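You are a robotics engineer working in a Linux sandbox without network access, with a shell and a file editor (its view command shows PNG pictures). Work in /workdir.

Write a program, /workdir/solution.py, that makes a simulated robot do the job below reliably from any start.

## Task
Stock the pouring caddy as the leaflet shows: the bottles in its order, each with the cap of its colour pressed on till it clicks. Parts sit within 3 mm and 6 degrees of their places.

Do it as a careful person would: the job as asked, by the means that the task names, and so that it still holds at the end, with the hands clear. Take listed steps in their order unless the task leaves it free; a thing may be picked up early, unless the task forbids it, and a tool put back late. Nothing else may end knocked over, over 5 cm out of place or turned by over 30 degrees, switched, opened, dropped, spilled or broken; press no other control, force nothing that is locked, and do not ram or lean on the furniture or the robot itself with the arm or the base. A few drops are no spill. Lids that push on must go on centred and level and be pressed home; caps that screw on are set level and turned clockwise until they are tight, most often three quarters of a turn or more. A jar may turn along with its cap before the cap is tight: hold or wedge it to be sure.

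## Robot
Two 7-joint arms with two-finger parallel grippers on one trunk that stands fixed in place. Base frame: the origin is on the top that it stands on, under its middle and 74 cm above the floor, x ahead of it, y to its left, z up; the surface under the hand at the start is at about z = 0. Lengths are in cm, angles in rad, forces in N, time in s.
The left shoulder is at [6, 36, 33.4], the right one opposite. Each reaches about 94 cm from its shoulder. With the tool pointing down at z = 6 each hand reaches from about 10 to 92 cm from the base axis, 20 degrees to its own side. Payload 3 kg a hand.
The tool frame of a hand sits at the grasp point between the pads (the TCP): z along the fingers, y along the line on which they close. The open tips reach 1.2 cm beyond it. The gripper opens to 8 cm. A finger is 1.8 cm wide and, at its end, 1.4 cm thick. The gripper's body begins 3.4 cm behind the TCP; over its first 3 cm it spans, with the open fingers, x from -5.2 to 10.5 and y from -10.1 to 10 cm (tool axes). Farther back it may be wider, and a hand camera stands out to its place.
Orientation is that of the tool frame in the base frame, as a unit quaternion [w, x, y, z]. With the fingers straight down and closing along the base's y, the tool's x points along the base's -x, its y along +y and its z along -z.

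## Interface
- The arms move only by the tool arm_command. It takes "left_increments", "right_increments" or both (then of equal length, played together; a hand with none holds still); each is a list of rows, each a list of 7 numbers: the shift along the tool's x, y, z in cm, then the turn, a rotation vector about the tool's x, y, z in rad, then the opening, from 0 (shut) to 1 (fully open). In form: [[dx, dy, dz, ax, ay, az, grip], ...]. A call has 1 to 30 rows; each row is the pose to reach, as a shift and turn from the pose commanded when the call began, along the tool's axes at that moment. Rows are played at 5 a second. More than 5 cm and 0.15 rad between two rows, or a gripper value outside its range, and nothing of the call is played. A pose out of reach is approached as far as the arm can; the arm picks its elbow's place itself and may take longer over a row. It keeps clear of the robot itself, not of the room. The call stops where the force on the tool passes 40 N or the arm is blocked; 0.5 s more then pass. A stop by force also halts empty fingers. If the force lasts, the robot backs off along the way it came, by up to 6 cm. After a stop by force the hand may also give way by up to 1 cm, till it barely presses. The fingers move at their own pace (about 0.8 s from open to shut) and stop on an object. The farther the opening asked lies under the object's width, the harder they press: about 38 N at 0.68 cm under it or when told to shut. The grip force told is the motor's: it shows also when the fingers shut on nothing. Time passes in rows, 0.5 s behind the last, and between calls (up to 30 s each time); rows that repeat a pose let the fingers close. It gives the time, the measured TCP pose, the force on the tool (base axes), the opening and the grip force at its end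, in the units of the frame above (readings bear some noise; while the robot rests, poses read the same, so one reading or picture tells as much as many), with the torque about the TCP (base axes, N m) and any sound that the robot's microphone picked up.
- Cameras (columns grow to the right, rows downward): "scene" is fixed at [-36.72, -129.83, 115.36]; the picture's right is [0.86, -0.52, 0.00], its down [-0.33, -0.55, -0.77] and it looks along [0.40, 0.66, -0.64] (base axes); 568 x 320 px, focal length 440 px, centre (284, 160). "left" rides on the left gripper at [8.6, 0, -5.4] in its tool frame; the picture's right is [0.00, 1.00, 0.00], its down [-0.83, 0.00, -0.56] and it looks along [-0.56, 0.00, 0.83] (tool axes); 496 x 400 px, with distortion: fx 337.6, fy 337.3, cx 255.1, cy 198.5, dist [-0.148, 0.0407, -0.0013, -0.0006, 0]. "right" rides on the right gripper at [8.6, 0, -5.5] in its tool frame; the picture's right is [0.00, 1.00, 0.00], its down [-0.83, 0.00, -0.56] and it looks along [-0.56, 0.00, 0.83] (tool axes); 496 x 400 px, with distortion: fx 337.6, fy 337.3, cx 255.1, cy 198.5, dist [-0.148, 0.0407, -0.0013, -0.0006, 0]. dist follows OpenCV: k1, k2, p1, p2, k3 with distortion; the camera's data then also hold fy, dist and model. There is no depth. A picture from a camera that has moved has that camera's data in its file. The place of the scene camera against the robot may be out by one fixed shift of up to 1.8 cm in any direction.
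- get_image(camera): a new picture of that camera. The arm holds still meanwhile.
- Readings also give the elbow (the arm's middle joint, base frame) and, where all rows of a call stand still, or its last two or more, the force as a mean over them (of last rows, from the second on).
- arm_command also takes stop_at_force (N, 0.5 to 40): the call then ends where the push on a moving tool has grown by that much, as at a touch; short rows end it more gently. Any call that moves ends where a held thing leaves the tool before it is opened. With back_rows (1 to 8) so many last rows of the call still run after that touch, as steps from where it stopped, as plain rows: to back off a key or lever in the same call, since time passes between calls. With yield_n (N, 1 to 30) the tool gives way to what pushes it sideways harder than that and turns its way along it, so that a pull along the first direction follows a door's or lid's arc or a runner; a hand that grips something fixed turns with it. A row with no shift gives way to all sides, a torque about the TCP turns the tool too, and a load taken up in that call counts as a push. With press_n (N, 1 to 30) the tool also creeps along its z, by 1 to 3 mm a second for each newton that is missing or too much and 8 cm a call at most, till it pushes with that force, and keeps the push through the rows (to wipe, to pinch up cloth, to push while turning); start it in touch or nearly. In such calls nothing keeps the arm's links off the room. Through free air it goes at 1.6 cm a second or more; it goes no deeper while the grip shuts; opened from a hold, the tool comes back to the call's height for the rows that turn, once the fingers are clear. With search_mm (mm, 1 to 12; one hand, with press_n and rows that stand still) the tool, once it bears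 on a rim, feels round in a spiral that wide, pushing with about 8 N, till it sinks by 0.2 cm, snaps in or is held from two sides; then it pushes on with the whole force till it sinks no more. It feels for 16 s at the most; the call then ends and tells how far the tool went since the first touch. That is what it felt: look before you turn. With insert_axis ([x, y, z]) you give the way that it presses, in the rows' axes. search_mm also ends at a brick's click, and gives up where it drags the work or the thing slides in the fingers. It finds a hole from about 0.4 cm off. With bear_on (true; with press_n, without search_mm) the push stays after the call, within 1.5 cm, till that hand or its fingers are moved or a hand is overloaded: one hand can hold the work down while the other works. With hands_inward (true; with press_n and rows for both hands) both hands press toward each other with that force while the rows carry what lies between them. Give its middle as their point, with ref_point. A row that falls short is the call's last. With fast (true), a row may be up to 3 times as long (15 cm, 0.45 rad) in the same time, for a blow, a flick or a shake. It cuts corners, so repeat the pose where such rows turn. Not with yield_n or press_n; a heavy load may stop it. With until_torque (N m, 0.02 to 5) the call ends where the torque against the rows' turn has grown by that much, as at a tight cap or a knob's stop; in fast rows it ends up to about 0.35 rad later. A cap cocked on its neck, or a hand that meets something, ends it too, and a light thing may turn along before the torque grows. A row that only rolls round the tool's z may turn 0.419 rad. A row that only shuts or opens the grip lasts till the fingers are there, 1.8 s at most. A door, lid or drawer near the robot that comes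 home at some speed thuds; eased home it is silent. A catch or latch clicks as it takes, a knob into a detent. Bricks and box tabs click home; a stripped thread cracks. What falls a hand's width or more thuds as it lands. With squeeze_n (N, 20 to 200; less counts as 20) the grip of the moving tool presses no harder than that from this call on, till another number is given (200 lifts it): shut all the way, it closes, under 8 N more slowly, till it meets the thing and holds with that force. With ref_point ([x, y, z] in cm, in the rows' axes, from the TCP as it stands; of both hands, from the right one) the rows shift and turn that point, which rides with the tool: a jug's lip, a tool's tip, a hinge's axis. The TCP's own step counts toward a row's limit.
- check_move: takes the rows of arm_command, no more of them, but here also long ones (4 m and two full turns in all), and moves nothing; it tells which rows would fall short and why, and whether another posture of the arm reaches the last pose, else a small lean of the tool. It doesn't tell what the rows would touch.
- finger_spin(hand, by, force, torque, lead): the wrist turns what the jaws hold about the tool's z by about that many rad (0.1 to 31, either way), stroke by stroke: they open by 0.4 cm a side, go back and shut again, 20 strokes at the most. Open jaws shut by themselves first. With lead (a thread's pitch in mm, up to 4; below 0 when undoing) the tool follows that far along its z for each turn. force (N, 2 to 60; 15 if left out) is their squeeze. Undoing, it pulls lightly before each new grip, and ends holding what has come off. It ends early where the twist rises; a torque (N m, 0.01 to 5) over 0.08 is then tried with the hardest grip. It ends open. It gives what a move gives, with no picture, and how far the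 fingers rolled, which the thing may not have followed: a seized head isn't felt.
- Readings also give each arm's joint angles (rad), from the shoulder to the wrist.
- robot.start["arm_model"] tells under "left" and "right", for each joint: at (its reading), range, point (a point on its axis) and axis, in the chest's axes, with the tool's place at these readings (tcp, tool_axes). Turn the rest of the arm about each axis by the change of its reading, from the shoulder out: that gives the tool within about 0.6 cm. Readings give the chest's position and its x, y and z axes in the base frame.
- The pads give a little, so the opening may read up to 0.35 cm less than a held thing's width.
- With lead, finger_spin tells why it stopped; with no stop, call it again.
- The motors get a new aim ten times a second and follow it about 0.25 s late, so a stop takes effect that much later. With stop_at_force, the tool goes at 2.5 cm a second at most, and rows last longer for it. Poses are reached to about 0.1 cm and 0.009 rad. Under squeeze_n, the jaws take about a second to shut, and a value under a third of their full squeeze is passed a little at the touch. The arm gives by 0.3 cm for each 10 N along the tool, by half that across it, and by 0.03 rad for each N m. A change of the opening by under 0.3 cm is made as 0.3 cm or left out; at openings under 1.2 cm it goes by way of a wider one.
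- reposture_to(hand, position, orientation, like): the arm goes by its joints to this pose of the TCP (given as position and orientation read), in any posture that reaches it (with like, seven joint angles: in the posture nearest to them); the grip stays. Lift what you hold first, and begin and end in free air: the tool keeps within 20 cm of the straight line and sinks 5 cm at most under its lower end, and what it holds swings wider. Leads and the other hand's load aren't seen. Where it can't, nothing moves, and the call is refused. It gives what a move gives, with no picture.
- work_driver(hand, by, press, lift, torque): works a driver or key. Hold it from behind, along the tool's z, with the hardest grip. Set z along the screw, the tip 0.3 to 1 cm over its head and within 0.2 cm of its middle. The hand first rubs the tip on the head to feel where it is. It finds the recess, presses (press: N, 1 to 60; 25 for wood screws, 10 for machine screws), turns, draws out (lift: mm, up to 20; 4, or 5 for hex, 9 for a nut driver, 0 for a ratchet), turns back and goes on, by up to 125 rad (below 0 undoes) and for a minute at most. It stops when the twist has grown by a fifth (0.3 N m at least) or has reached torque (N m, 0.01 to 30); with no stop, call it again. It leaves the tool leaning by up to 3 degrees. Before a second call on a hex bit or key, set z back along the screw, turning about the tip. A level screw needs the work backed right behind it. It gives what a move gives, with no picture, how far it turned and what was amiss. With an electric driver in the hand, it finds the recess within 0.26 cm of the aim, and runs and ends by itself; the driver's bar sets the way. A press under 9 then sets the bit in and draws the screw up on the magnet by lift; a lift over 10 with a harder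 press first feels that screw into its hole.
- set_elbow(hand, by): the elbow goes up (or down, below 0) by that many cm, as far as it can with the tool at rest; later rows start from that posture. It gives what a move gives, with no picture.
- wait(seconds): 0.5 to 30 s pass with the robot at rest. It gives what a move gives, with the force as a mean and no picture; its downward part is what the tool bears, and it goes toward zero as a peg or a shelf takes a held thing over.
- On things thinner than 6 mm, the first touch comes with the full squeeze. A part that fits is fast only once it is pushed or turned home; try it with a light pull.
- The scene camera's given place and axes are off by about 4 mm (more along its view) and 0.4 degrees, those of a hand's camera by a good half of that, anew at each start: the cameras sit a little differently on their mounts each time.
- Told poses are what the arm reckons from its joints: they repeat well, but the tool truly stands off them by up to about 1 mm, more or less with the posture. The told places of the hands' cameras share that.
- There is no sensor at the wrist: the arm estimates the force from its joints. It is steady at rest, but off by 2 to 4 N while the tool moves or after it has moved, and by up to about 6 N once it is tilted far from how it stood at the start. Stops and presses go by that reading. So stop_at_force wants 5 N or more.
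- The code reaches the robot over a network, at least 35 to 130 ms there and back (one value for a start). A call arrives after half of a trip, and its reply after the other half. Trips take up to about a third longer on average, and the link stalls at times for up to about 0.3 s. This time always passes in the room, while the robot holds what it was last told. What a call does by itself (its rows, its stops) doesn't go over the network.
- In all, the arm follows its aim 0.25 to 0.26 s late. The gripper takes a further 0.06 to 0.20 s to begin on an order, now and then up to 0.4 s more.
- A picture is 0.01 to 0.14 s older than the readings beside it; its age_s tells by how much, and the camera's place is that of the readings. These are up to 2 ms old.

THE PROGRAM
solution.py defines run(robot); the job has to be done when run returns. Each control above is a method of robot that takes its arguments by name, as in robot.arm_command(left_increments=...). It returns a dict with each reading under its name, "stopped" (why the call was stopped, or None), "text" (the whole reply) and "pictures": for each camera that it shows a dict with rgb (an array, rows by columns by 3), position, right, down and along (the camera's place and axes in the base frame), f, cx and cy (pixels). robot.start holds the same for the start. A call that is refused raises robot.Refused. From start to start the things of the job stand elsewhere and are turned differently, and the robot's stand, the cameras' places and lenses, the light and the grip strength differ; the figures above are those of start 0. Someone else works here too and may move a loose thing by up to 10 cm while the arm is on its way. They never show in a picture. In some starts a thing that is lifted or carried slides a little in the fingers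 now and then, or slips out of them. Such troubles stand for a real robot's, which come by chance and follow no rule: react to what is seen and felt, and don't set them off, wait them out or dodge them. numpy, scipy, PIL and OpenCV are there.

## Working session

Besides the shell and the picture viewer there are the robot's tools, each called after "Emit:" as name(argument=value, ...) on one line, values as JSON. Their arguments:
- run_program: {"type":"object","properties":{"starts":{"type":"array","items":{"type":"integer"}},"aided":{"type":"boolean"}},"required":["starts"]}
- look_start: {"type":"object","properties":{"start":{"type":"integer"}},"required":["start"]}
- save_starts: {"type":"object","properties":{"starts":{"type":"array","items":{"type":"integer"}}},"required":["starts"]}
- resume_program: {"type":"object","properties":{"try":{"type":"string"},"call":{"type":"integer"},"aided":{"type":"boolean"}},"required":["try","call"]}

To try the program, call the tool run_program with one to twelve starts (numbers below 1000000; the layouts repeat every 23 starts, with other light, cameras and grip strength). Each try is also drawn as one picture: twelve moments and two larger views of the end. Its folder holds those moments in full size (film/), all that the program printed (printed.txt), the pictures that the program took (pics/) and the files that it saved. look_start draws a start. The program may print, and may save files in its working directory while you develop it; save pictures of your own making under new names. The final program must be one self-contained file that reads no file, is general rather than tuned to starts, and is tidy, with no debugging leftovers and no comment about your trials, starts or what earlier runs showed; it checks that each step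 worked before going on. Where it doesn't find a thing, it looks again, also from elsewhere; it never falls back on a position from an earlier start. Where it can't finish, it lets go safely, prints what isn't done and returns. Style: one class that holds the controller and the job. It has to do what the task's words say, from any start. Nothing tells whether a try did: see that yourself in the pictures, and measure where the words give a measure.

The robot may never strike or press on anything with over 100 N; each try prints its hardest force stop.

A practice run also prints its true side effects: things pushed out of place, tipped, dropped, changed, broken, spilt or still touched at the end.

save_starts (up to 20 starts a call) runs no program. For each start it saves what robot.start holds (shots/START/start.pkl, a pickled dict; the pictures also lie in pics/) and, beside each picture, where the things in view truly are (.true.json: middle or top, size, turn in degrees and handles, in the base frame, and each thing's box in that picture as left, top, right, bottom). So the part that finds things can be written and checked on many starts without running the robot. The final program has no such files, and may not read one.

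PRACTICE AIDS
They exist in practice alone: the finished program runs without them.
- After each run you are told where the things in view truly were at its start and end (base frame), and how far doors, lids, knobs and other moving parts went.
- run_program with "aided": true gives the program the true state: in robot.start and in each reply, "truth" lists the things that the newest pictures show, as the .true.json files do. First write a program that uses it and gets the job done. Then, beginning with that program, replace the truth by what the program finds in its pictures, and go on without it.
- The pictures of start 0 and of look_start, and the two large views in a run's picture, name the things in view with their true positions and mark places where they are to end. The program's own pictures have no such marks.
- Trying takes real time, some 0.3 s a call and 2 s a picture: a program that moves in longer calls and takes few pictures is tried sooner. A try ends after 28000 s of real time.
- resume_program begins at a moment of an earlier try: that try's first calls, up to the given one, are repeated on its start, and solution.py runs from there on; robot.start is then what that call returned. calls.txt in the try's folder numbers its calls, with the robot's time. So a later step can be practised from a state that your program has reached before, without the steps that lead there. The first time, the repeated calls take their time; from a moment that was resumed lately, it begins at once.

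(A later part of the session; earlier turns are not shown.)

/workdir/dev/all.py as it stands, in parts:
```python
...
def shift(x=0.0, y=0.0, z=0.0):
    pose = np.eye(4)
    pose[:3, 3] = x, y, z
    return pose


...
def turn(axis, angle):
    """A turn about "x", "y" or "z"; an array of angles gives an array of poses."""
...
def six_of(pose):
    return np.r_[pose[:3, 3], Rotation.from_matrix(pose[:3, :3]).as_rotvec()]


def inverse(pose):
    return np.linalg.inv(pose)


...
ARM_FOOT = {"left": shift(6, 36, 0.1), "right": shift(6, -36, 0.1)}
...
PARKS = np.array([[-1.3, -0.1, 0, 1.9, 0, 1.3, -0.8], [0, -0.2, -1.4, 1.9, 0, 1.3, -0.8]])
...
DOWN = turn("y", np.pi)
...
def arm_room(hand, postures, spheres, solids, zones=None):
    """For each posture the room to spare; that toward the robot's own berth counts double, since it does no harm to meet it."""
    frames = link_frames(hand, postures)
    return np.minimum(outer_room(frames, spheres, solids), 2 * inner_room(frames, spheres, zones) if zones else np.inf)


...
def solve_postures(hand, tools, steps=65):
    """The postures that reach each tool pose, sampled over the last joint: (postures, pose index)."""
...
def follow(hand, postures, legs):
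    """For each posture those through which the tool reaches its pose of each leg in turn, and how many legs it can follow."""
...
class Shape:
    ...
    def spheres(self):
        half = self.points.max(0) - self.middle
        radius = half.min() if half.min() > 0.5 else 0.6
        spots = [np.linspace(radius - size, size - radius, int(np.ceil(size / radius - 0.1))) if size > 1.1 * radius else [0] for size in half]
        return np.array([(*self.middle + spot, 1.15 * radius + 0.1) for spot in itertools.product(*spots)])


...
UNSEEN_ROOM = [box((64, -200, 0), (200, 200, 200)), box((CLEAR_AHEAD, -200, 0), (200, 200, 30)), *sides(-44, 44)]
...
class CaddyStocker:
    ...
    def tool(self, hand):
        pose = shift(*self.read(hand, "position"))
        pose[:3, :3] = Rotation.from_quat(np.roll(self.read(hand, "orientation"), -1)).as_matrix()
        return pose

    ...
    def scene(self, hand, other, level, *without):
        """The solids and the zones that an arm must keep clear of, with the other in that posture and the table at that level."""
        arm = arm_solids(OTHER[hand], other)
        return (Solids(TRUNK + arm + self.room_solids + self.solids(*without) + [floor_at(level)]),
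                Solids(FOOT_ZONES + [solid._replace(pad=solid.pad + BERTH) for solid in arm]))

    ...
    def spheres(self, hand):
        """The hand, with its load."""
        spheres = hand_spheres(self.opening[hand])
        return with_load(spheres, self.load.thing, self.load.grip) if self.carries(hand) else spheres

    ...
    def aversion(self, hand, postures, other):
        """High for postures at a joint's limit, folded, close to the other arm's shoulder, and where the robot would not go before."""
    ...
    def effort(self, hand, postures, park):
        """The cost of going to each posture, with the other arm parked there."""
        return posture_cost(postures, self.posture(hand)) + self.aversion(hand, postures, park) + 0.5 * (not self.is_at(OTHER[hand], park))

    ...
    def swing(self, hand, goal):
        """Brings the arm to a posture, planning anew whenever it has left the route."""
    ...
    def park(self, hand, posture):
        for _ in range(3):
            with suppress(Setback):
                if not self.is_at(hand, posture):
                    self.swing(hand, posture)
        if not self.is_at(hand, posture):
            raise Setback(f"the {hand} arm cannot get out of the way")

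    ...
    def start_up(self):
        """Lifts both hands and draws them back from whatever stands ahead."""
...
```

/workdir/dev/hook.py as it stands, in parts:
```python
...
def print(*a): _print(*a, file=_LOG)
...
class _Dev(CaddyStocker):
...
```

View /workdir/pics/m.png

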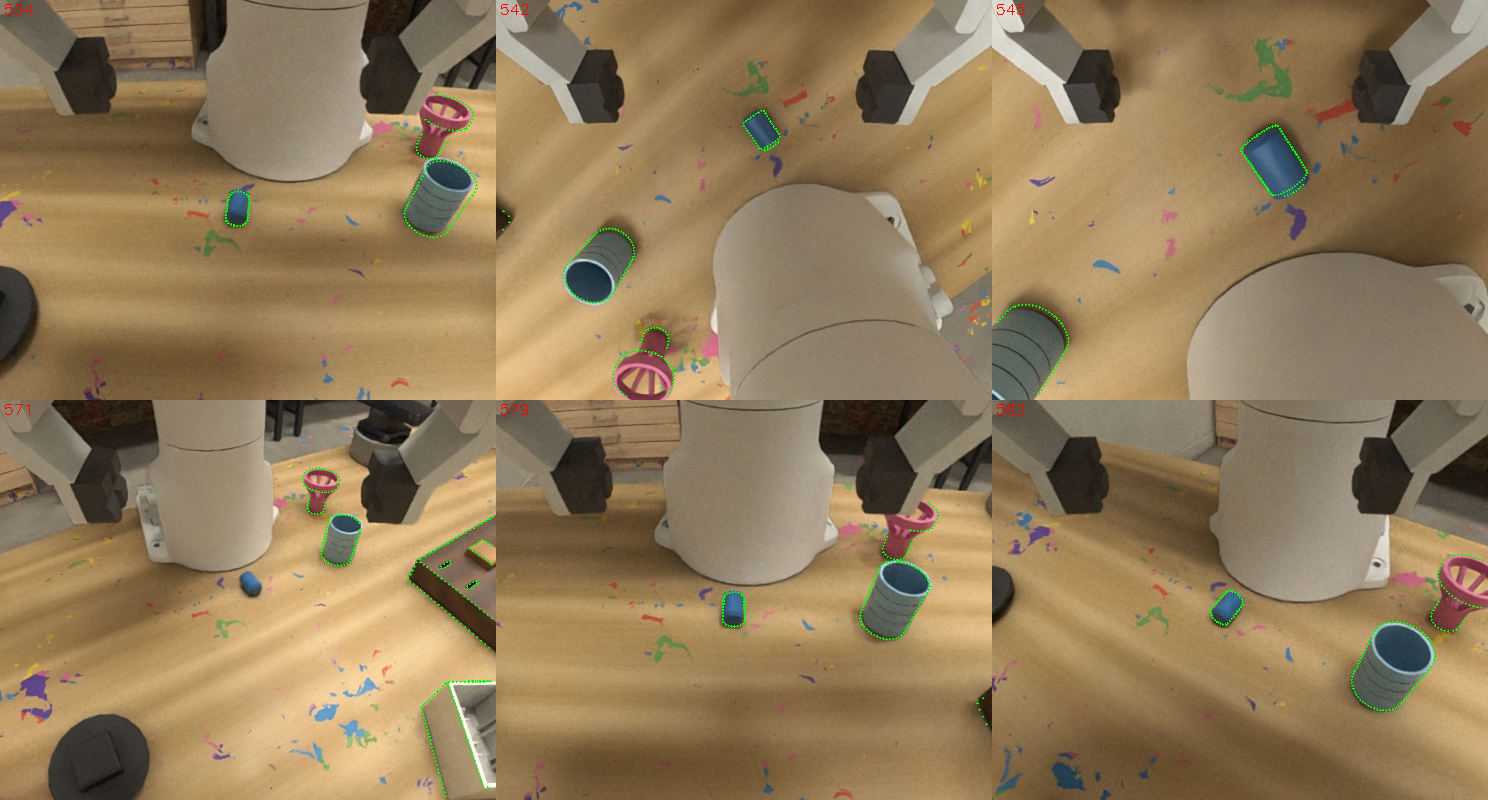

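```bash
cd /workdir; grep -H "pick blue cap \[ *1[67]\.[0-9]* -4[01]" runs/0[12][0-46-9]_start*/log.txt runs/025_start*/log.txt runs/030*/log.txt 2>/dev/null | cut -c1-190; cat dev/t100.py | head -40 | cut -c1-240; sed -n '/^def finger_spheres/,/^def /p;/^HAND_SPHERES/,/^$/p;/^def finger_solids/,/^def /p' src/20_arms.py
```

```text
runs/024_start62/log.txt:  [590] pick blue cap [ 16.72 -40.63   0.85] right lean 55 w2.8 cost 16.0 q[ 0.22 -0.13 -0.6   2.87 -0.09  1.34  0.05] cpu 4.6
runs/030_start85/log.txt:  [534] pick blue cap [ 16.71 -40.64   0.85] right lean 53 w7.1 cost 21.9 q[ 1.41  0.47 -1.8   2.87  0.49  1.45 -0.29] cpu 4.7
"all loose snatches: geometry and outcome"
from v import *
import re
for d in sorted(glob.glob('/workdir/runs/02[1-9]_start*')+glob.glob('/workdir/runs/03*_start*')):
    if not os.path.exists(d+'/log.txt') or not os.path.exists(d+'/rec.pkl'): continue
    L=open(d+'/log.txt').read(); ms=list(re.finditer(r'\[(\d+)\] pick (\w+) cap \[([^\]]*)\] (left|right) lean (\d+) w(2\.8|5\.0|7\.1) cost ([\d.]+)',L))
    if not ms: continue
    R=Run(os.path.basename(d))
    for m in ms:
        n=int(m.group(1)); h=m.group(4)
        k=next((i for i in range(n+1,min(n+45,len(R.log)+R.first)) if 'squeeze_n' in R.log[i-R.first][1]),None)
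        nxt=re.search(r'== \[(\d+)\]',L[m.end():])
        if k is None or nxt and int(nxt.group(1))<k: continue
        r=R.log[k-R.first][2]; T=tool_of(r,h); note=R.notes[max(j for j in R.notes if j<k)]
        pose=note['things'][9+ORDER.index(m.group(2))][0]
        if pose is None: continue
        mid=carry(pose,[CAP.middle]); loc=carry(inverse(T),mid)[0]; ax=T[:3,:3].T@pose[:3,2]
        out=L[m.end():m.end()+(nxt.start() if nxt else 0)]
        print(os.path.basename(d),n,m.group(2),'at',mid[0].round(1),'lean',m.group(5),'w',m.group(6),'c',m.group(7),'loc',loc,'ang %.0f'%np.degrees(np.arccos(abs(ax[1]))),'gap',r[h+'_finger_gap'],'LOST' if 'not in the fingers' in out or 'le
HAND_SPHERES = np.array(
    beads((0, 0, -13.3), (0, 0, -16), 4.6, 2) + beads((0, -6.8, -12.7), (0, 6.8, -12.7), 2.2, 5)
    + [bead for z in (-5.8, -8.0, -10.0) for bead in beads((0, -8, z), (0, 8, z), 2.3, 9)]
    + [bead for x in (-1.1, 1.1) for bead in beads((x, -9.2, -4.45), (x, 9.2, -4.45), 1.05, 13)]
    + [bead for y in (-0.9, 0.9) for bead in beads((-4.3, y, -5.2), (-4.3, y, -7.4), 1.15, 3)]
    + beads((3.5, 0, -9.1), (7.2, 0, -7.6), 0.9, 3) + [(9.2, 0, -6.6, 2.1)])
FINGER_SPHERES = np.array(
    [(x, y, z, 0.48) for x in (-0.45, 0.45) for y in (0.48, 0.95) for z in (0.72, -0.05)]
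    + [(x, 0.7, 1.1, 0.1) for x in (-0.8, 0.8)]
    + [(x, y, z, r) for x in (-0.4, 0.4) for y, z, r in ((1.4, -1.0, 0.6), (1.9, -1.9, 0.7))] + [(0, 1.8, -2.8, 1.0)])
# The arms' feet and columns, and the camera mast between them.
TRUNK = [solid for foot in ARM_FOOT.values() for solid in (
    drum(7.3, 0, 4, foot), drum(6.1, 0, 20, foot),
    box((-15.5, -9.5, 0), (1, 9.5, 1.5), foot), box((-14, -7.5, 0), (0, 7.5, 11), foot))] + [
    drum(4.9, 0, 8), box((-11, -2.8, 8), (7.5, 2.8, 11.2)), box((-45, -2.5, 11), (2.5, 2.5, 110))]
# The robot will not bring a hand or a link within this berth of its other links, or of a zone round each foot.
BERTH = 1.75
FOOT_ZONES = [drum(8.9, 0, 14.1, foot)._replace(pad=BERTH) for foot in ARM_FOOT.values()]

def finger_spheres(gap):
    finger = FINGER_SPHERES + (0, gap / 2, 0, 0)
    return np.vstack([finger, finger * (1, -1, 1, 1)])


def hand_spheres(gap):
def finger_solids(tool, gap):
    return [box(low, high, tool @ turn("z", side) @ shift(y=gap / 2)) for side in (0, np.pi) for low, high in (
        ((-0.9, 0, -0.55), (0.9, 1.4, 1.2)), ((-1, 0.7, -1.6), (1, 2.3, -0.55)), ((-1.05, 0, -3.4), (1.05, 2.7, -1.6)))]


def outer_room(frames, spheres, solids):
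```

```bash
cd /workdir/dev; export OMP_NUM_THREADS=1 OPENBLAS_NUM_THREADS=1; timeout 560 python3 t100.py 2>&1 | sed 's/_start/ /; s/  */ /g' | cut -c1-130 | awk '{k=$1 $2; c[k]++; if (c[k]<=3) print}' | head -70
```

```text
021 20 96 yellow at [45.7 -6.7 0.8] lean 14 w 2.8 c 9.6 loc [ 0.13 -0.04 0.59] ang 33 gap 2.66 
021 5 236 red at [38.1 1.8 0.8] lean 37 w 2.8 c 9.5 loc [-0.36 -0.03 0.57] ang 77 gap 1.62 
021 9 157 green at [40. 34.2 0.8] lean 8 w 2.8 c 8.8 loc [0.06 0. 0.48] ang 79 gap 1.6 
022 23 208 green at [ 19. -21.6 0.8] lean 12 w 2.8 c 12.0 loc [ 0.27 -0.02 0.52] ang 54 gap 2.48 
022 23 315 red at [ 17.6 -36.5 0.8] lean 33 w 5.0 c 18.9 loc [-0.13 -0.11 1.1 ] ang 3 gap 2.38 
022 23 395 yellow at [ 15.4 -46.1 0.8] lean 54 w 2.8 c 10.0 loc [-0.46 -0.02 0.89] ang 87 gap 1.6 
022 24 207 green at [ 54.1 -30.6 0.8] lean 27 w 2.8 c 8.2 loc [-0.4 -0.04 0.58] ang 71 gap 1.63 
022 24 467 orange at [ 48. -14.5 0.8] lean 13 w 2.8 c 8.1 loc [0.16 0.03 0.71] ang 68 gap 1.63 
022 27 445 purple at [32.8 -1.6 0.8] lean 6 w 2.8 c 8.0 loc [ 0.16 -0.03 0.56] ang 83 gap 1.59 
022 27 546 blue at [14.7 24.3 0.8] lean 28 w 2.8 c 14.5 loc [0.11 0.02 0.83] ang 34 gap 2.67 LOST
022 28 355 red at [38.1 1.8 0.8] lean 20 w 2.8 c 9.5 loc [-0.42 -0.04 0.68] ang 51 gap 2.5 
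022 28 421 yellow at [ 38.6 -16.5 0.8] lean 1 w 2.8 c 8.3 loc [0.15 0.02 0.55] ang 76 gap 1.59 
022 29 215 green at [ 54.4 -15.2 0.8] lean 47 w 2.8 c 8.1 loc [-0.38 -0.07 0.55] ang 86 gap 1.63 
022 29 607 purple at [ 29.8 -23.7 0.8] lean 2 w 2.8 c 9.7 loc [ 0.09 -0.03 0.54] ang 70 gap 1.61 
022 35 267 red at [ 61.4 -14.7 0.8] lean 49 w 2.8 c 8.4 loc [-0.35 -0.05 0.6 ] ang 1 gap 2.4 
022 35 341 yellow at [7.6 5.6 0.8] lean 53 w 2.8 c 8.7 loc [-0.53 -0. 0.52] ang 86 gap 1.63 
022 35 382 yellow at [14.1 -5. 0.9] lean 36 w 2.8 c 8.6 loc [-0.21 0.01 0.82] ang 86 gap 1.58 
022 36 754 red at [ 3.7 -8.7 0.8] lean 20 w 2.8 c 9.7 loc [0.09 0. 0.73] ang 84 gap 1.61 
022 37 274 red at [ 21.7 -45.1 0.8] lean 51 w 2.8 c 11.1 loc [-0.5 0.01 0.67] ang 3 gap 2.38 
022 37 399 purple at [ 17.5 -19.3 0.8] lean 9 w 2.8 c 8.6 loc [ 0.2 -0.08 0.6 ] ang 83 gap 1.6 
022 37 516 blue at [ 43.1 -29.4 0.8] lean 37 w 2.8 c 9.0 loc [-0.34 0.02 0.62] ang 2 gap 2.39 
022 42 292 red at [ 8.7 -4.5 0.8] lean 41 w 2.8 c 9.9 loc [-0.38 -0.06 0.74] ang 72 gap 1.61 
022 42 346 red at [ 30.1 -21. 0.8] lean 1 w 2.8 c 8.2 loc [-0.09 -0.03 0.63] ang 61 gap 1.56 
022 42 410 yellow at [49.4 8.9 0.8] lean 2 w 2.8 c 10.0 loc [ 0.11 -0.01 0.57] ang 32 gap 2.68 
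022 45 288 red at [ 9. 23.9 0.8] lean 52 w 2.8 c 15.4 loc [0.02 0.04 1.41] ang 54 gap 1.52 
022 45 353 yellow at [16.9 43.2 0.8] lean 14 w 7.1 c 19.9 loc [-0.42 2.09 1. ] ang 70 gap 1.58 LOST
022 45 401 blue at [12.3 48.3 0.8] lean 53 w 2.8 c 11.0 loc [-0.68 -0.06 0.2 ] ang 45 gap 2.6 
024 24 370 orange at [ 47.9 -14.5 0.8] lean 10 w 2.8 c 8.1 loc [-0.03 0.06 0.61] ang 67 gap 1.63 
024 28 330 red at [38.1 1.8 0.8] lean 22 w 2.8 c 9.5 loc [-0.34 0.01 0.66] ang 58 gap 1.61 
024 28 404 yellow at [ 38.6 -16.5 0.8] lean 2 w 2.8 c 8.4 loc [ 0.08 -0.08 0.57] ang 72 gap 1.56 
024 28 551 orange at [ 21. -30.6 0.8] lean 48 w 2.8 c 8.7 loc [-0.56 -0.07 0.32] ang 70 gap 1.61 
024 34 204 green at [ 19. -43. 0.8] lean 47 w 2.8 c 11.7 loc [-0.48 -0.08 0.59] ang 60 gap 1.62 
024 34 276 red at [15.1 -3.8 0.8] lean 5 w 2.8 c 9.4 loc [0.12 0.05 0.59] ang 1 gap 2.41 
024 34 412 purple at [ 4.6 -11.3 0.8] lean 28 w 2.8 c 12.6 loc [-0.4 -0.07 0.68] ang 10 gap 2.41 
024 38 349 purple at [ 31. -42.7 0.8] lean 24 w 2.8 c 7.2 loc [0.27 0.02 0.65] ang 88 gap 1.64 
024 38 443 blue at [ 27.1 -36.3 0.8] lean 10 w 2.8 c 9.7 loc [ 0.15 -0.04 0.64] ang 3 gap 2.42 
024 38 524 blue at [47.4 2.3 0.9] lean 6 w 2.8 c 10.9 loc [ 0.69 -0.06 0.59] ang 47 gap 1.58 
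024 48 296 green at [34.3 15.6 0.8] lean 47 w 2.8 c 7.9 loc [-0.42 -0. 0.6 ] ang 89 gap 1.63 
024 48 362 red at [15.5 57.1 0.8] lean 25 w 2.8 c 9.5 loc [-0.12 -0.08 0.72] ang 90 gap 1.62 
024 49 472 red at [44.1 22.8 0.8] lean 25 w 2.8 c 7.3 loc [-0.36 0.05 0.56] ang 85 gap 1.6 
024 49 606 purple at [16.1 23.9 0.8] lean 24 w 5.0 c 14.0 loc [-0.35 -0.77 0.99] ang 3 gap 2.38 
024 53 324 yellow at [ 13.4 -11.4 0.8] lean 18 w 2.8 c 9.4 loc [ 0.03 -0.01 0.65] ang 3 gap 2.4 
024 53 448 orange at [9.8 9.3 0.8] lean 1 w 2.8 c 9.1 loc [0.14 0.01 0.51] ang 73 gap 1.6 
024 53 513 blue at [10. 4.4 0.8] lean 50 w 2.8 c 9.6 loc [-0.66 0.08 0.37] ang 70 gap 1.62 
024 55 224 green at [40.1 34.2 0.8] lean 26 w 2.8 c 8.9 loc [-0.51 -0.05 0.59] ang 0 gap 2.38 
024 55 294 red at [16.8 18.1 0.8] lean 25 w 2.8 c 9.4 loc [-0.16 -0.14 0.76] ang 2 gap 2.38 
024 55 372 yellow at [27.3 28.7 0.8] lean 8 w 2.8 c 8.9 loc [ 0.06 -0. 0.55] ang 2 gap 2.41 
024 56 385 orange at [61. -9. 0.8] lean 21 w 2.8 c 8.5 loc [0.17 0.14 0.62] ang 4 gap 2.4 
024 56 486 blue at [40.5 -9.8 0.8] lean 2 w 2.8 c 7.5 loc [-0.14 -0.06 0.77] ang 81 gap 1.57 
024 62 333 red at [ 24.8 -33.2 0.8] lean 15 w 2.8 c 7.3 loc [ 0.19 -0.06 0.57] ang 84 gap 1.62 
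024 62 590 blue at [ 16.9 -40.6 0.8] lean 55 w 2.8 c 16.0 loc [-0.07 0.12 1.51] ang 76 gap 1.56 
024 63 331 yellow at [11.9 21. 0.8] lean 51 w 2.8 c 11.5 loc [-0.44 0.03 0.69] ang 19 gap 2.6 LOST
024 63 401 purple at [13. 14.5 0.8] lean 25 w 2.8 c 9.5 loc [ 0.28 -0.02 0.69] ang 76 gap 1.6 
024 63 474 orange at [27.4 -3.3 0.8] lean 9 w 2.8 c 8.4 loc [ 0.31 -0.08 0.59] ang 5 gap 2.42 
026 45 425 yellow at [50.2 61.6 0.9] lean 5 w 2.8 c 8.5 loc [ 0.05 -0.05 0.52] ang 34 gap 2.64 
027 49 332 red at [44. 22.8 0.8] lean 25 w 2.8 c 7.2 loc [-0.12 -0.02 0.66] ang 83 gap 1.62 
027 49 461 purple at [16.1 23.9 0.8] lean 17 w 2.8 c 15.8 loc [-0.42 -0.09 0.93] ang 5 gap 2.38 
027 50 254 green at [47.2 -7.8 0.8] lean 9 w 2.8 c 8.2 loc [-0.33 -0.01 0.61] ang 4 gap 2.43 
027 50 416 purple at [32.8 -1.6 0.8] lean 1 w 2.8 c 7.8 loc [ 0.23 -0.03 0.52] ang 71 gap 1.58 
027 50 543 blue at [14.7 24.4 0.8] lean 28 w 2.8 c 13.9 loc [ 0.48 -0.03 0.62] ang 37 gap 2.66 
027 52 1047 purple at [ 29.8 -23.6 0.8] lean 5 w 2.8 c 9.6 loc [ 0.11 -0.03 0.63] ang 77 gap 1.6 
027 52 1802 green at [52.4 -5.1 0.9] lean 17 w 2.8 c 8.5 loc [0.09 0.05 0.62] ang 3 gap 2.39 
027 58 296 red at [ 61.4 -14.6 0.8] lean 51 w 2.8 c 8.7 loc [-0.53 0.02 0.5 ] ang 6 gap 2.42 
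027 58 436 purple at [35.5 -7.9 0.8] lean 7 w 2.8 c 8.7 loc [-0.19 -0.1 0.55] ang 3 gap 2.39 
027 58 506 orange at [ 28.8 -25.6 0.8] lean 8 w 2.8 c 10.0 loc [-0.16 -0.05 0.79] ang 79 gap 1.6 LOST
027 59 375 red at [ 3.8 -8.7 0.8] lean 38 w 2.8 c 10.4 loc [-0.58 -0.02 0.44] ang 65 gap 1.59 
027 59 675 blue at [41.6 17.3 0.9] lean 7 w 5.0 c 14.1 loc [-0.53 -0.87 0.88] ang 89 gap 1.59 
027 60 361 red at [39.7 -9.3 0.9] lean 1 w 7.1 c 13.2 loc [0.05 1.77 0.72] ang 77 gap 1.57 
027 60 783 blue at [ 43. -29.3 0.8] lean 6 w 2.8 c 8.9 loc [0.1 0.01 0.46] ang 6 gap 2.4 
027 60 808 blue at [ 42.9 -29.7 0.9] lean 7 w 2.8 c 9.3 loc [0.07 0.01 0.63] ang 3 gap 2.4 
```

```bash
cd /workdir; sed -n 1,47p src/20_arms.py; sed -n '/^def outer_room/,/^def join/p' src/20_arms.py
```

```text
# ---------------------------------------------------------------------------------- the arms

HANDS = ("left", "right")
OTHER = {"left": "right", "right": "left"}
ARM_FOOT = {"left": shift(6, 36, 0.1), "right": shift(6, -36, 0.1)}
# The left arm is the mirror image of the right one, which the following figures describe.
MIRROR = {"left": np.diag([1.0, -1, 1, 1]), "right": np.eye(4)}
# Each link's frame in that of the link before, and how joint readings map to their turns.
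LINK_STEPS = [shift(*offset) @ turn("x", twist * np.pi / 2) for offset, twist in (
    ((0, 0, 33.3), 0), ((0, 0, 0), -1), ((0, -31.6, 0), 1), ((8.25, 0, 0), 1),
    ((-8.25, 38.4, 0), -1), ((0, 0, 0), 1), ((8.8, 0, 0), 1))]
JOINT_SIGN = np.array([1, 1, 1, -1, 1, -1, 1])
JOINT_ZERO = np.pi * np.array([0, 0, 0, 0, 0, 1, 0.25])
TOOL_STEP = shift(z=20.72) @ turn("z", 0.75 * np.pi)
JOINT_LOW = np.array([-2.86, -1.72, -2.86, 0.45, -2.86, -0.57, -3.64])
JOINT_HIGH = np.array([2.86, 1.72, 2.86, 3.03, 2.86, 2.45, 2.07])
# Out of the way, pointing sideways, with the shoulder's housing set along x or along y.
PARKS = np.array([[-1.3, -0.1, 0, 1.9, 0, 1.3, -0.8], [0, -0.2, -1.4, 1.9, 0, 1.3, -0.8]])
DRAWN_IN = np.array([0, -0.25, 0, 2.3, 0, 1.2, 0])  # The hand is high and near, whichever way the arm points.
DOWN = turn("y", np.pi)
CAMERA = shift(8.57, 0, -5.54) @ turn("y", -0.5974) @ turn("z", np.pi / 2)
FULL_GAP = 8.0


def beads(start, end, radius, count):
    return [(*point, radius) for point in np.linspace(start, end, count)]


LINK_SPHERES = {
    1: [(0, 0, -15.9, 5.5), (0, 0, -11.2, 4.9), (0, -1.1, -6.4, 4.8), (0, -3.2, -2.1, 5.7), (0, -8, 1.5, 5.7), (0, -3, 0, 5.6)],
    2: [(0, -1.7, 7.5, 6.1), (0, -3.4, 4.4, 6.0), (0, -7, 1.9, 5.8)] + beads((0, -11, 0), (0, -19, 0), 5.8, 3),
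    3: beads((0, 0, -12), (0, 0, -8), 5.8, 2) + beads((3, 2, -4), (8.25, 6, 0), 5.8, 3),
    4: beads((0, 0, 6), (-5, 4, 2), 5.8, 3) + beads((-8.25, 8, 0), (-8.25, 12, 0), 5.8, 2),
    5: (beads((0, 0, -26), (0, 2, -20), 5.8, 3) + beads((0, 6, -16), (0, 6.3, -13), 4.2, 2)
        + beads((0, 6, -8.9), (0, 7.4, -4.6), 3.4, 2) + [(0, 4, 0, 5.1), (0, 8.1, 0.6, 4.8)]),
    6: [(-1.7, -1.2, 0.9, 5.2), (5, 0, 0, 5.3)] + beads((9, -2.9, 0), (8.4, 4.4, 0), 4.6, 3)}
HAND_SPHERES = np.array(
    beads((0, 0, -13.3), (0, 0, -16), 4.6, 2) + beads((0, -6.8, -12.7), (0, 6.8, -12.7), 2.2, 5)
    + [bead for z in (-5.8, -8.0, -10.0) for bead in beads((0, -8, z), (0, 8, z), 2.3, 9)]
    + [bead for x in (-1.1, 1.1) for bead in beads((x, -9.2, -4.45), (x, 9.2, -4.45), 1.05, 13)]
    + [bead for y in (-0.9, 0.9) for bead in beads((-4.3, y, -5.2), (-4.3, y, -7.4), 1.15, 3)]
    + beads((3.5, 0, -9.1), (7.2, 0, -7.6), 0.9, 3) + [(9.2, 0, -6.6, 2.1)])
FINGER_SPHERES = np.array(
    [(x, y, z, 0.48) for x in (-0.45, 0.45) for y in (0.48, 0.95) for z in (0.72, -0.05)]
    + [(x, 0.7, 1.1, 0.1) for x in (-0.8, 0.8)]
    + [(x, y, z, r) for x in (-0.4, 0.4) for y, z, r in ((1.4, -1.0, 0.6), (1.9, -1.9, 0.7))] + [(0, 1.8, -2.8, 1.0)])
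# The arms' feet and columns, and the camera mast between them.
def outer_room(frames, spheres, solids):
    """For each posture the gap from the arm, with a margin, and from the tool's spheres to the solids."""
    return np.minimum(solids.room(*link_spheres(frames, range(2, 7))) - 0.8, solids.room(carry(frames[:, 8], spheres[:, :3]), spheres[:, 3]))


def inner_room(frames, spheres, zones):
    """For each posture the gap beyond the berth from the arm to itself and to the zones; a load needs no berth."""
    bare = len(HAND_SPHERES) + 2 * len(FINGER_SPHERES)
    (upper, upper_radii), (wrist, wrist_radii) = link_spheres(frames, (1, 2)), link_spheres(frames, (5, 6))
    gripper, radii = carry(frames[:, 8], spheres[:, :3]), spheres[:, 3] + BERTH * (np.arange(len(spheres)) < bare)
    far, far_radii = np.hstack([wrist[:, 3:], gripper]), np.r_[wrist_radii[3:] + BERTH, radii]
    return np.min([sphere_gap(far, far_radii, upper, upper_radii), sphere_gap(gripper[:, 7:], spheres[7:, 3], wrist[:, :5], wrist_radii[:5]),
                   zones.room(gripper[:, :bare], spheres[:bare, 3]), zones.room(*link_spheres(frames, range(3, 7)))], axis=0)


def arm_room(hand, postures, spheres, solids, zones=None):
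    """For each posture the room to spare; that toward the robot's own berth counts double, since it does no harm to meet it."""
    frames = link_frames(hand, postures)
    return np.minimum(outer_room(frames, spheres, solids), 2 * inner_room(frames, spheres, zones) if zones else np.inf)


def limit_room(postures):
    return np.minimum(postures - JOINT_LOW, JOINT_HIGH - postures)


def solve_postures(hand, tools, steps=65):
    """The postures that reach each tool pose, sampled over the last joint: (postures, pose index)."""
    last = np.linspace(-2.8, 2.8, steps)
    wrist = (MIRROR[hand] @ tools @ MIRROR[hand] @ inverse(TOOL_STEP))[:, None] @ inverse(LINK_STEPS[6] @ turn("z", last))
    index, last = np.repeat(np.arange(len(tools)), steps), np.tile(last, len(tools))
    wrist = wrist.reshape(-1, 4, 4)
    shoulder = np.einsum("nab,na->nb", wrist[:, :3, :3], (ARM_FOOT["right"] @ LINK_STEPS[0])[:3, 3] - wrist[:, :3, 3])
    upper, fore = np.hypot(31.6, 8.25), np.hypot(38.4, 8.25)
    with np.errstate(invalid="ignore"):
        elbow = (np.arccos((upper ** 2 + fore ** 2 - norm(shoulder) ** 2) / (2 * upper * fore))
                 - np.pi - np.arctan(8.25 / 31.6) - np.arctan(8.25 / 38.4))
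        across = 8.25 - 8.25 * np.cos(elbow) - 31.6 * np.sin(elbow)
        along = 8.25 * np.sin(elbow) - 31.6 * np.cos(elbow) - 38.4
        roll = np.arcsin(shoulder[:, 2] / across)
    real = np.isfinite(roll)
    index, last, wrist, shoulder, elbow, across, along, roll = (
        values[real] for values in (index, last, wrist, shoulder, elbow, across, along, roll))
    found = []
    for fifth in (roll, np.pi - roll):
        sixth = np.arctan2(along, across * np.cos(fifth)) - np.arctan2(shoulder[:, 1], shoulder[:, 0])
        chain = LINK_STEPS[3] @ turn("z", elbow) @ LINK_STEPS[4] @ turn("z", fifth) @ LINK_STEPS[5] @ turn("z", sixth)
        axes = wrist[:, :3, :3] @ np.swapaxes(chain[:, :3, :3], 1, 2)
        for side in (1, -1):
            found.append(np.c_[np.arctan2(side * axes[:, 1, 2], side * axes[:, 0, 2]), side * lean(axes),
                               np.arctan2(side * axes[:, 2, 1], -side * axes[:, 2, 0]), elbow, fifth, sixth, last])
    middle = (JOINT_LOW + JOINT_HIGH) / 2
    postures = ((np.vstack(found) - JOINT_ZERO) * JOINT_SIGN - middle + np.pi) % (2 * np.pi) - np.pi + middle
    allowed = limit_room(postures).min(1) > 0.04
    return postures[allowed], np.tile(index, 4)[allowed]


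def posture_cost(postures, start):
    """Low for postures that are near the start, far from the limits and not contorted."""
    return (0.5 * np.abs(postures - start).max(-1) + 1.5 * np.exp(-limit_room(postures) / 0.12).sum(-1)
            + np.abs(postures) @ (0.05, 0.1, 0.25, 0, 0.15, 0, 0))


def follow(hand, postures, legs):
    """For each posture those through which the tool reaches its pose of each leg in turn, and how many legs it can follow."""
    path, sound = [], []
    for goals in legs:
        for _ in range(2):
            frames = link_frames(hand, postures)
            tools = frames[:, 8]
            error = np.c_[(goals - tools)[:, :3, 3] / 100, np.cross(tools[:, :3, :3], goals[:, :3, :3], axis=1).sum(2) / 2]
            axes = frames[:, 1:8, :3, 2] * JOINT_SIGN[:, None] * np.linalg.det(MIRROR[hand])
            levers = np.dstack([np.cross(axes, tools[:, None, :3, 3] - frames[:, 1:8, :3, 3]) / 100, axes])
            step = (levers @ np.linalg.solve(np.swapaxes(levers, 1, 2) @ levers + 1e-4 * np.eye(6), error[..., None]))[..., 0]
            postures = postures + step
        path.append(postures)
        sound.append((np.abs(step).max(1) < 0.02) & (limit_room(postures).min(1) > 0.03))
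    return np.stack(path, axis=1), np.cumprod(sound, axis=0).sum(0)


def advance(origins, targets, spare):
    """The share of the way from each origin to its target over which there is room to spare."""
    steps = np.ceil(np.abs(targets - origins).max(1) / 0.035).clip(1)
    done, going = np.zeros(len(steps)), np.arange(len(steps))
    while len(going):
        shares = np.minimum((done[going, None] + np.arange(1, 5)) / steps[going, None], 1)
        ahead = origins[going, None] + shares[..., None] * (targets - origins)[going, None]
        gains = np.cumprod(spare(ahead.reshape(-1, 7)).reshape(-1, 4) >= 0, axis=1).sum(1)
        done[going] += gains
        going = going[(gains == 4) & (done[going] < steps[going])]
    return np.minimum(done / steps, 1)


def straighten(points, spare):
    """A chain of postures without those that can be left out."""
    if len(points) < 3:
        return points
    shares = advance(np.tile(points[0], (len(points) - 2, 1)), np.array(points[2:]), spare)
    return points[:1] + straighten(points[np.flatnonzero(np.r_[1, shares] == 1)[-1] + 1:], spare)


def join(ends, vias, spare):
```

```bash
cd /workdir; grep -l "check_move" dev/*.py 2>/dev/null; ls dev | tr '\n' ' ' | cut -c1-1500; echo; cat dev/build.py; tail -30 dev/hook.py | cut -c1-200
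```

```text
dev/e5.py
all.py armev.pkl b.sh base.py build.py capaims.pkl d1.py data.py dims.py e1.py e10.py e2.py e3.py e4.py e5.py e8.py e9.py ed.py ed1.py f.py gaps.pkl h.py hook.py ins.py kin.py lib.py lint.py meas.py mont.py mounts.pkl p.sh postures.pkl q.py rec.py routes.pkl sb.py sl.py slips.py st.py t1.py t10.py t100.py t101.py t11.py t12.py t13.py t14.py t15.py t16.py t17.py t18.py t19.py t2.py t20.py t21.py t22.py t23.py t24.py t25.py t26.py t27.py t28.py t29.py t3.py t30.py t31.py t32.py t33.py t34.py t35.py t36.py t37.py t38.py t39.py t4.py t40.py t40.sh t41.py t42.py t43.py t44.py t45.py t46.py t5.py t50.py t51.py t52.py t53.py t54.py t55.py t56.py t57.py t58.py t59.py t6.py t60.py t61.py t62.py t63.py t64.py t65.py t66.py t67.py t68.py t69.py t69a.py t7.py t70.py t71.py t72.py t73.py t74.py t75.py t76.py t77.py t78.py t79.py t8.py t80.py t81.py t82.py t83.py t84.py t85.py t9.py t90.py t91.py t92.py t93.py t94.py t95.py t96.py t97.py t98.py t99.py tip.py tr.py v.py world0.pkl world1.pkl world10.pkl world11.pkl world12.pkl world13.pkl world14.pkl world15.pkl world17.pkl world18.pkl world19.pkl world2.pkl world20.pkl world21.pkl world22.pkl world3.pkl world4.pkl world5.pkl world6.pkl world7.pkl world8.pkl world9.pkl x_side.py x_survey.py z.py zz.py 

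"usage: build.py final | dev [only=0,1,2] [resume=RUN:CALL (my numbering)] [exp=FILE]"
import sys,glob,pickle,base64,zlib
src=''.join(open(f).read() for f in sorted(glob.glob('/workdir/src/[0-9]*.py')))
if sys.argv[1]=='dev':
    o=dict(a.split('=') for a in sys.argv[2:]); src+=open('/workdir/dev/hook.py').read()
    src+=f"_ONLY = {eval('['+o['only']+']') if 'only' in o else None}\n"
    if 'resume' in o:
        run,call=o['resume'].split(':'); call=int(call); d=pickle.load(open(f'/workdir/runs/{run}/rec.pkl','rb'))
        k=max(n for n in d['states'] if n<=call); st=d['states'][k]; log=d['log'][:call-d['first']+1]
        for n,note in d['notes']:
            if k<n<=call: st.update(note)
        for nm,kw,r in log:
            if isinstance(r,dict): st['reading'].update({a:b for a,b in r.items() if a not in('pictures','truth')})
            for h in('left','right'):
                if h+'_increments' in kw: st['opening'][h]=kw[h+'_increments'][-1][6]*8
        theirs=d.get('skew',0); theirs+=sum(isinstance(r,str) for _,_,r in log)
        print('resume_program call =',call-theirs)
        src+=f"_FIRST = {call-theirs}\n_STATE = _pickle.loads(_zlib.decompress(_b64.b64decode({base64.b64encode(zlib.compress(pickle.dumps(st)))!r})))\n"
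    else: src+="_FIRST, _STATE = 0, None\n"
    if 'exp' in o: src+=open(o['exp']).read()
compile(src,'s','exec'); open('/workdir/solution.py','w').write(src); print(len(src.split('\n')),'lines')
        if not _STATE: super().start_up()

    def survey(self):
        if _STATE: return self.restore(_STATE)
        super().survey()
        print("survey: missing", [str(t) for t in self.things if t.pose is None], "caddy", self.caddy.middle)

    def put_in(self, thing):
        i = self.stock.index(thing)
        if thing in self.done or _STATE and i + 3 < _STATE["thing"]: return
        if _ONLY is None or i in _ONLY: super().put_in(thing)

    def work(self):
        global PASSES
        if _ONLY is not None: PASSES = 1
        super().work()


def run(robot):
    r = _Recorder(robot, _FIRST)
    c = _Dev(r)
    try:
        c.work()
    except Exception:
        _tb.print_exc(file=_LOG); _tb.print_exc(file=__import__("sys").stdout)
    _print("not done:", [str(t) for t in c.stock if t not in c.done])
    _print(f"END calls {r.n} t={c.reading['clock']:.0f} real={_time.time() - c.t0:.0f} cpu={_time.process_time():.0f}")
    _pickle.dump(dict(log=r.log, first=r.first, notes=c.notes, states=c.states), open("rec.pkl", "wb"))
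```

```bash
cd /workdir; cat dev/e5.py | cut -c1-220 | head -30; cat dev/x_side.py | head -20; grep -rh -A3 "check_move" runs/00[0-9]*/printed.txt 2>/dev/null | head -8 | cut -c1-400; grep -rh "fall short\|falls short\|would" runs/00[0-9]*/printed.txt | head -5 | cut -c1-500
```

```text
def _zones(self):
    self.start_up(); self.room_solids = UNSEEN_ROOM
    self.park("right", PARKS[0]); hand = "left"; out = []
    base = shift(34, -30, 22) @ DOWN
    for yaw in (0, 45, 90, 135, 180):
        top = shift(36, -36, 24) @ turn("z", np.radians(yaw)) @ DOWN
        Q, _ = solve_postures(hand, top[None]); Q = Q[arm_room(hand, Q, self.spheres(hand), *self.scene(hand, PARKS[0], 10)) > 1.5]
        if not len(Q): print("none", yaw); continue
        try: self.swing(hand, Q[np.argmin(self.effort(hand, Q))])
        except Setback as e: print(e); continue
        for tilt in (0, 20, 40):
            for z in (1.5, 8):
                poses = [shift(x, -36, z) @ turn("y", np.radians(tilt)) @ turn("z", np.radians(yaw)) @ DOWN for x in np.r_[36, np.arange(28, 13.6, -0.5)]]
                rows = [[*map(float, six_of(inverse(self.tool(hand)) @ p)), 0.45] for p in poses]
                try: r = self.robot._r.check_move(left_increments=rows)
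                except Exception as e: print("refused", str(e)[:200]); continue
                print("CHK", yaw, tilt, z, r["text"].split("\n")[0][:420] if 0 else r["text"][:900].replace("\n", " | "))
_Dev.work = _zones
np.set_printoptions(precision=2, suppress=True, linewidth=200)
class Dev(CaddyStocker):
    def __init__(self, robot):
        self.robot=robot; self.reading=dict(robot.start); self.opening=dict.fromkeys(HANDS,FULL_GAP)
    def spheres(self,hand): return hand_spheres(self.opening[hand])
    def scene(self,hand,crossing=False):
        o=OTHER[hand]
        return Solids(TRUNK+arm_solids(o,self.posture(o))+[box((-50,-200,-20),(100,200,6.5)),box((-50,-25,0),(100,200,12.5)),box((70,-200,0),(100,200,200)),box((50,46,0),(100,200,200)),
          box((0,-23,0),(20,23,35),shift(52,-13,0)@turn('y',0.45))])
    def view(self,hand,target,dist,slant,heads):
        cams=np.array([shift(*target)@turn('z',h)@turn('y',-slant)@shift(z=dist)@DOWN@turn('z',np.pi/2+r) for h in heads for r in (0,)])
        tools=cams@inverse(CAMERA)
        Q,I=solve_postures(hand,tools)
        if not len(Q): print('no ik',target); return
        c=posture_cost(Q,self.posture(hand))
        o=np.argsort(c)[:600]
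        ok=self.room(hand,Q[o],self.scene(hand),self.spheres(hand))>1
        if not ok.any(): print('no view',target); return
        for k in o[ok][:60:12]:
            try: self.travel(hand,Q[k]); break
```

```bash
cd /workdir; f=$(grep -l "^CHK" runs/0*/log.txt runs/0*/printed.txt 2>/dev/null | head -1); echo $f; grep "^CHK" $f | head -2 | cut -c1-900; grep "^CHK" $f | sed 's/^\(CHK [0-9]* [0-9]* [0-9.]*\).\{0,40\}\(rows\? [0-9]*[^|]\{0,100\}\).*/\1 \2/' | cut -c1-150
```

```text
runs/019_start0/log.txt
CHK 0 0 1.5 left hand would fall short: row 5, 6, 7, 8, 9, 10, 11, 12, 13, 14, 15, 16, 17, 18, 19, 20, 21, 22, 23, 24, 25, 26, 27, 28, 29, 30 (row 5: the arm would meet the robot's body; short by 0.6 cm and 0.0 rad; no clear posture reaches the last pose from here)
CHK 0 0 8 left hand would fall short: row 3, 4, 5, 6, 7, 8, 9, 10, 11, 12, 13, 14, 15, 16, 17, 18, 19, 20, 21, 22, 23, 24, 25, 26, 27, 28, 29, 30 (row 3: the arm would meet the other arm; short by 0.5 cm and 0.0 rad; no clear posture reaches the last pose from here)
CHK 0 0 1.5 row 5, 6, 7, 8, 9, 10, 11, 12, 13, 14, 15, 16, 17, 18, 19, 20, 21, 22, 23, 24, 25, 26, 27, 28, 29, 30 (ro
CHK 0 0 8 row 3, 4, 5, 6, 7, 8, 9, 10, 11, 12, 13, 14, 15, 16, 17, 18, 19, 20, 21, 22, 23, 24, 25, 26, 27, 28, 29, 
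CHK 0 20 1.5 row 1, 11, 12, 13, 14, 15, 16, 17, 18, 19, 20, 21, 22, 23, 24, 25, 26, 27, 28, 29, 30 (row 1: the arm is 
CHK 0 20 8 row 1, 10, 16, 17, 18, 19, 20, 21, 22, 23, 24, 25, 26, 27, 28, 29, 30 (row 1: the arm is stretched; short
CHK 0 40 1.5 row 1, 2, 3, 4, 5, 18, 19, 20, 21, 22, 23, 24, 25, 26, 27, 28, 29, 30 (row 1: the arm is stretched; short
CHK 0 40 8 row 1, 2, 20, 24, 25, 26, 27, 28, 29, 30 (row 1: the arm is stretched; short by 8.5 cm and 0.367 rad; no 
CHK 45 0 1.5 row 8, 9, 10, 11, 12, 13, 14, 15, 16, 17, 18, 19, 20, 21, 22, 23, 24, 25, 26, 27, 28, 29, 30 (row 8: the 
CHK 45 0 8 row 2, 3, 4, 5, 6, 7, 8, 9, 10, 11, 12, 13, 14, 15, 16, 17, 18, 19, 20, 21, 22, 23, 24, 25, 26, 27, 28, 2
CHK 45 20 1.5 row 1, 17, 18, 19, 20, 21, 22, 23, 24, 25, 26, 27, 28, 29, 30 (row 1: the arm is stretched; short by 4.1 
CHK 45 20 8 row 1, 5, 6, 7, 8, 9, 10, 11, 12, 13, 14, 15, 16, 17, 18, 19, 20, 21, 22, 23, 24, 25, 26, 27, 28, 29, 30 
CHK 45 40 1.5 row 1, 2, 3, 4, 5, 6, 19, 20, 21, 22, 23, 24, 25, 26, 27, 28, 29, 30 (row 1: the arm is stretched; short 
CHK 45 40 8 row 1, 2, 19, 20, 21, 22, 23, 24, 25, 26, 27, 28, 29, 30 (row 1: the arm is stretched; short by 8.9 cm an
CHK 90 0 1.5 row 6, 7, 8, 9, 10, 11, 12, 13, 14, 15, 16, 17, 18, 19, 20, 21, 22, 23, 24, 25, 26, 27, 28, 29, 30 (row 6
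CHK 90 0 8 row 3, 4, 5, 6, 7, 8, 9, 10, 11, 12, 13, 14, 15, 16, 17, 18, 19, 20, 21, 22, 23, 24, 25, 26, 27, 28, 29, 
CHK 90 20 1.5 row 1, 10, 11, 12, 13, 14, 15, 16, 17, 18, 19, 20, 21, 22, 23, 24, 25, 26, 27, 28, 29, 30 (row 1: the arm
CHK 90 20 8 row 1, 10, 11, 12, 13, 14, 15, 16, 17, 18, 19, 20, 21, 22, 23, 24, 25, 26, 27, 28, 29, 30 (row 1: the arm
CHK 90 40 1.5 row 1, 2, 3, 4, 5, 6, 16, 17, 18, 19, 20, 21, 22, 23, 24, 25, 26, 27, 28, 29, 30 (row 1: the arm is stret
CHK 90 40 8 row 1, 2, 16, 17, 18, 19, 20, 21, 22, 23, 24, 25, 26, 27, 28, 29, 30 (row 1: the arm is stretched; short 
CHK 135 0 1.5 row 12, 13, 14, 15, 16, 17, 18, 19, 20, 21, 22, 23, 24, 25, 26, 27, 28, 29, 30 (row 12: the arm would meet
CHK 135 0 8 row 3, 4, 5, 6, 7, 8, 9, 10, 11, 12, 13, 14, 15, 16, 17, 18, 19, 20, 21, 22, 23, 24, 25, 26, 27, 28, 29, 
CHK 135 20 1.5 row 1, 18, 19, 20, 21, 22, 23, 24, 25, 26, 27, 28, 29, 30 (row 1: the arm is stretched; short by 3.4 cm a
CHK 135 20 8 row 1, 9, 16, 17, 18, 19, 20, 21, 22, 23, 24, 25, 26, 27, 28, 29, 30 (row 1: the arm is stretched; short 
CHK 135 40 1.5 row 1, 2, 3, 4, 5, 20, 21, 22, 23, 24, 25, 26, 27, 28, 29, 30 (row 1: the arm is stretched; short by 12.0
CHK 135 40 8 row 1, 2, 20, 21, 22, 23, 24, 25, 26, 27, 28, 29, 30 (row 1: the arm is stretched; short by 8.5 cm and 0.
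CHK 180 0 1.5 row 16, 17, 18, 19, 20, 21, 22, 23, 24, 25, 26, 27, 28, 29, 30 (row 16: the arm would meet the other arm; 
CHK 180 0 8 row 3, 4, 5, 6, 7, 8, 9, 10, 11, 12, 13, 14, 15, 16, 17, 18, 19, 20, 21, 22, 23, 24, 25, 26, 27, 28, 29, 
CHK 180 20 1.5 row 1, 19, 20, 21, 22, 23, 24, 25, 26, 27, 28, 29, 30 (row 1: the arm is stretched; short by 3.9 cm and 0
CHK 180 20 8 row 1, 9, 16, 17, 18, 19, 20, 21, 22, 23, 24, 25, 26, 27, 28, 29, 30 (row 1: the arm is stretched; short 
CHK 180 40 1.5 row 1, 2, 3, 4, 5, 24, 25, 26, 27, 28, 29, 30 (row 1: the arm is stretched; short by 12.1 cm and 0.384 ra
CHK 180 40 8 row 1, 2, 20, 24, 25, 26, 27, 28, 29, 30 (row 1: the arm is stretched; short by 8.9 cm and 0.384 rad; no 
```

```bash
cd /workdir; cat > dev/e11.py <<'E'

def _zones(self):
    self.start_up(); self.room_solids = UNSEEN_ROOM
    self.park("left", PARKS[0]); hand = "right"; out = []
    def pose(az, r, z, tilt, yaw): return ARM_FOOT[hand] @ shift(z=-0.1) @ turn("z", np.radians(az)) @ shift(r, 0, z) @ turn("z", np.radians(yaw)) @ turn("y", np.radians(tilt if abs(yaw) < 90 else -tilt)) @ DOWN
    for az in (0, 40, 75, -40):
        for yaw in (0, 25, -25, 50, 180, 155, -155, 130):
            tilts = (35, 45, 52) if abs(yaw) < 90 else (15, 25, 33)
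            low = pose(az, 14.5, 1.6, tilts[-1], yaw); top = pose(az, 20, 21, tilts[-1], yaw)
            Q, _ = solve_postures(hand, top[None])
            if len(Q): Q = Q[arm_room(hand, Q, self.spheres(hand), *self.scene(hand, PARKS[0], 12)) > 1.0]
            if len(Q):
                path, count = follow(hand, Q, np.linspace(top, low, 8)[1:, None] + 0 * top[None].repeat(len(Q), 0)); Q = Q[count == 7]; E = path[count == 7, -1]
            if not len(Q): print("none", az, yaw); continue
            try: self.swing(hand, Q[np.argmin(self.effort(hand, Q, PARKS[0]) + self.aversion(hand, E, PARKS[0]))])
            except Setback as e: print(e); continue
            for tilt in tilts:
                rs = np.r_[21, np.arange(18, 9.3, -0.3)][:30]
                rows = [[*map(float, six_of(inverse(self.tool(hand)) @ pose(az, r, 1.6, tilt, yaw))), 0.46] for r in rs]
                try: r = self.robot._r.check_move(right_increments=rows)
                except Exception as e: print("refused", str(e)[:200]); continue
                print("CHK", az, yaw, tilt, r["text"][:900].replace("\n", " | "))
_Dev.work = _zones
E
python3 dev/build.py dev exp=dev/e11.py
```

```text
2352 lines
```

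Emit:
run_program(starts=[85], aided=true)

```text
start 85: the program ran to its end; ended at 87 s after 121 calls; force stops 0; side effects: none; picture: runs/031_start85/film.png
truly, at the start (base frame, cm): pouring caddy middle [31.6, -2.2, 2.1], turned -89.0 degrees; red paint bottle middle [18.5, 14.3, 4.9], turned -104.0 degrees; orange paint bottle middle [44.0, 16.2, 4.9], turned -33.0 degrees; yellow paint bottle middle [22.0, 34.3, 4.9], turned -106.0 degrees; green paint bottle middle [11.3, 1.0, 4.9], turned -139.0 degrees; blue paint bottle middle [5.0, 14.4, 4.9], turned -9.0 degrees; purple paint bottle middle [36.9, 33.5, 4.9], turned -49.0 degrees; split cup middle [41.2, -31.4, 2.5], turned 148.0 degrees; paint stirrer middle [44.3, -4.2, 6.3], turned -2.0 degrees; paint stirrer middle [44.1, -9.2, 6.3], turned -2.0 degrees; measuring cup middle [17.0, -24.8, 2.4], turned -146.0 degrees; flower strainer middle [8.1, -21.1, 2.7], turned 103.0 degrees; small black canvas middle [43.2, -44.9, 0.9], turned 164.0 degrees; red spout cap middle [24.8, -33.2, 0.9], turned -2.0 degrees; orange spout cap middle [33.1, -32.6, 0.9], turned -159.0 degrees; yellow spout cap middle [25.0, -26.2, 0.9], turned -160.0 degrees
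truly, at the end (base frame, cm): pouring caddy middle [31.6, -2.2, 2.1], turned -89.0 degrees; red paint bottle middle [18.5, 14.3, 4.9], turned -104.0 degrees; orange paint bottle middle [44.0, 16.2, 4.9], turned -33.0 degrees; yellow paint bottle middle [22.0, 34.3, 4.9], turned -106.0 degrees; green paint bottle middle [11.3, 1.0, 4.9], turned -139.0 degrees; blue paint bottle middle [5.0, 14.4, 4.9], turned -9.0 degrees; purple paint bottle middle [36.9, 33.5, 4.9], turned -49.0 degrees; split cup middle [41.2, -31.4, 2.5], turned 148.0 degrees; paint stirrer middle [44.1, -9.2, 6.3], turned -2.0 degrees; measuring cup middle [17.0, -24.8, 2.4], turned -146.0 degrees; flower strainer middle [8.1, -21.1, 2.7], turned 103.0 degrees; small black canvas middle [43.2, -44.9, 0.9], turned 164.0 degrees; red spout cap middle [24.8, -33.2, 0.9], turned -2.0 degrees; orange spout cap middle [33.1, -32.6, 0.9], turned -159.0 degrees; yellow spout cap middle [25.0, -26.2, 0.9], turned -160.0 degrees; green spout cap middle [29.1, -38.8, 0.9], turned -153.0 degrees
not done: ['green bottle', 'red bottle', 'yellow bottle', 'purple bottle', 'orange bottle', 'blue bottle', 'green cap', 'red cap', 'yellow cap', 'purple cap', 'orange cap', 'blue cap', 'white split cup', 'teal divider', 'teal divider', 'black canvas', 'pink strainer', 'sky measuring cup', 'birch stirrer', 'birch stirrer']
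END calls 46 t=86 real=76 cpu=4
```

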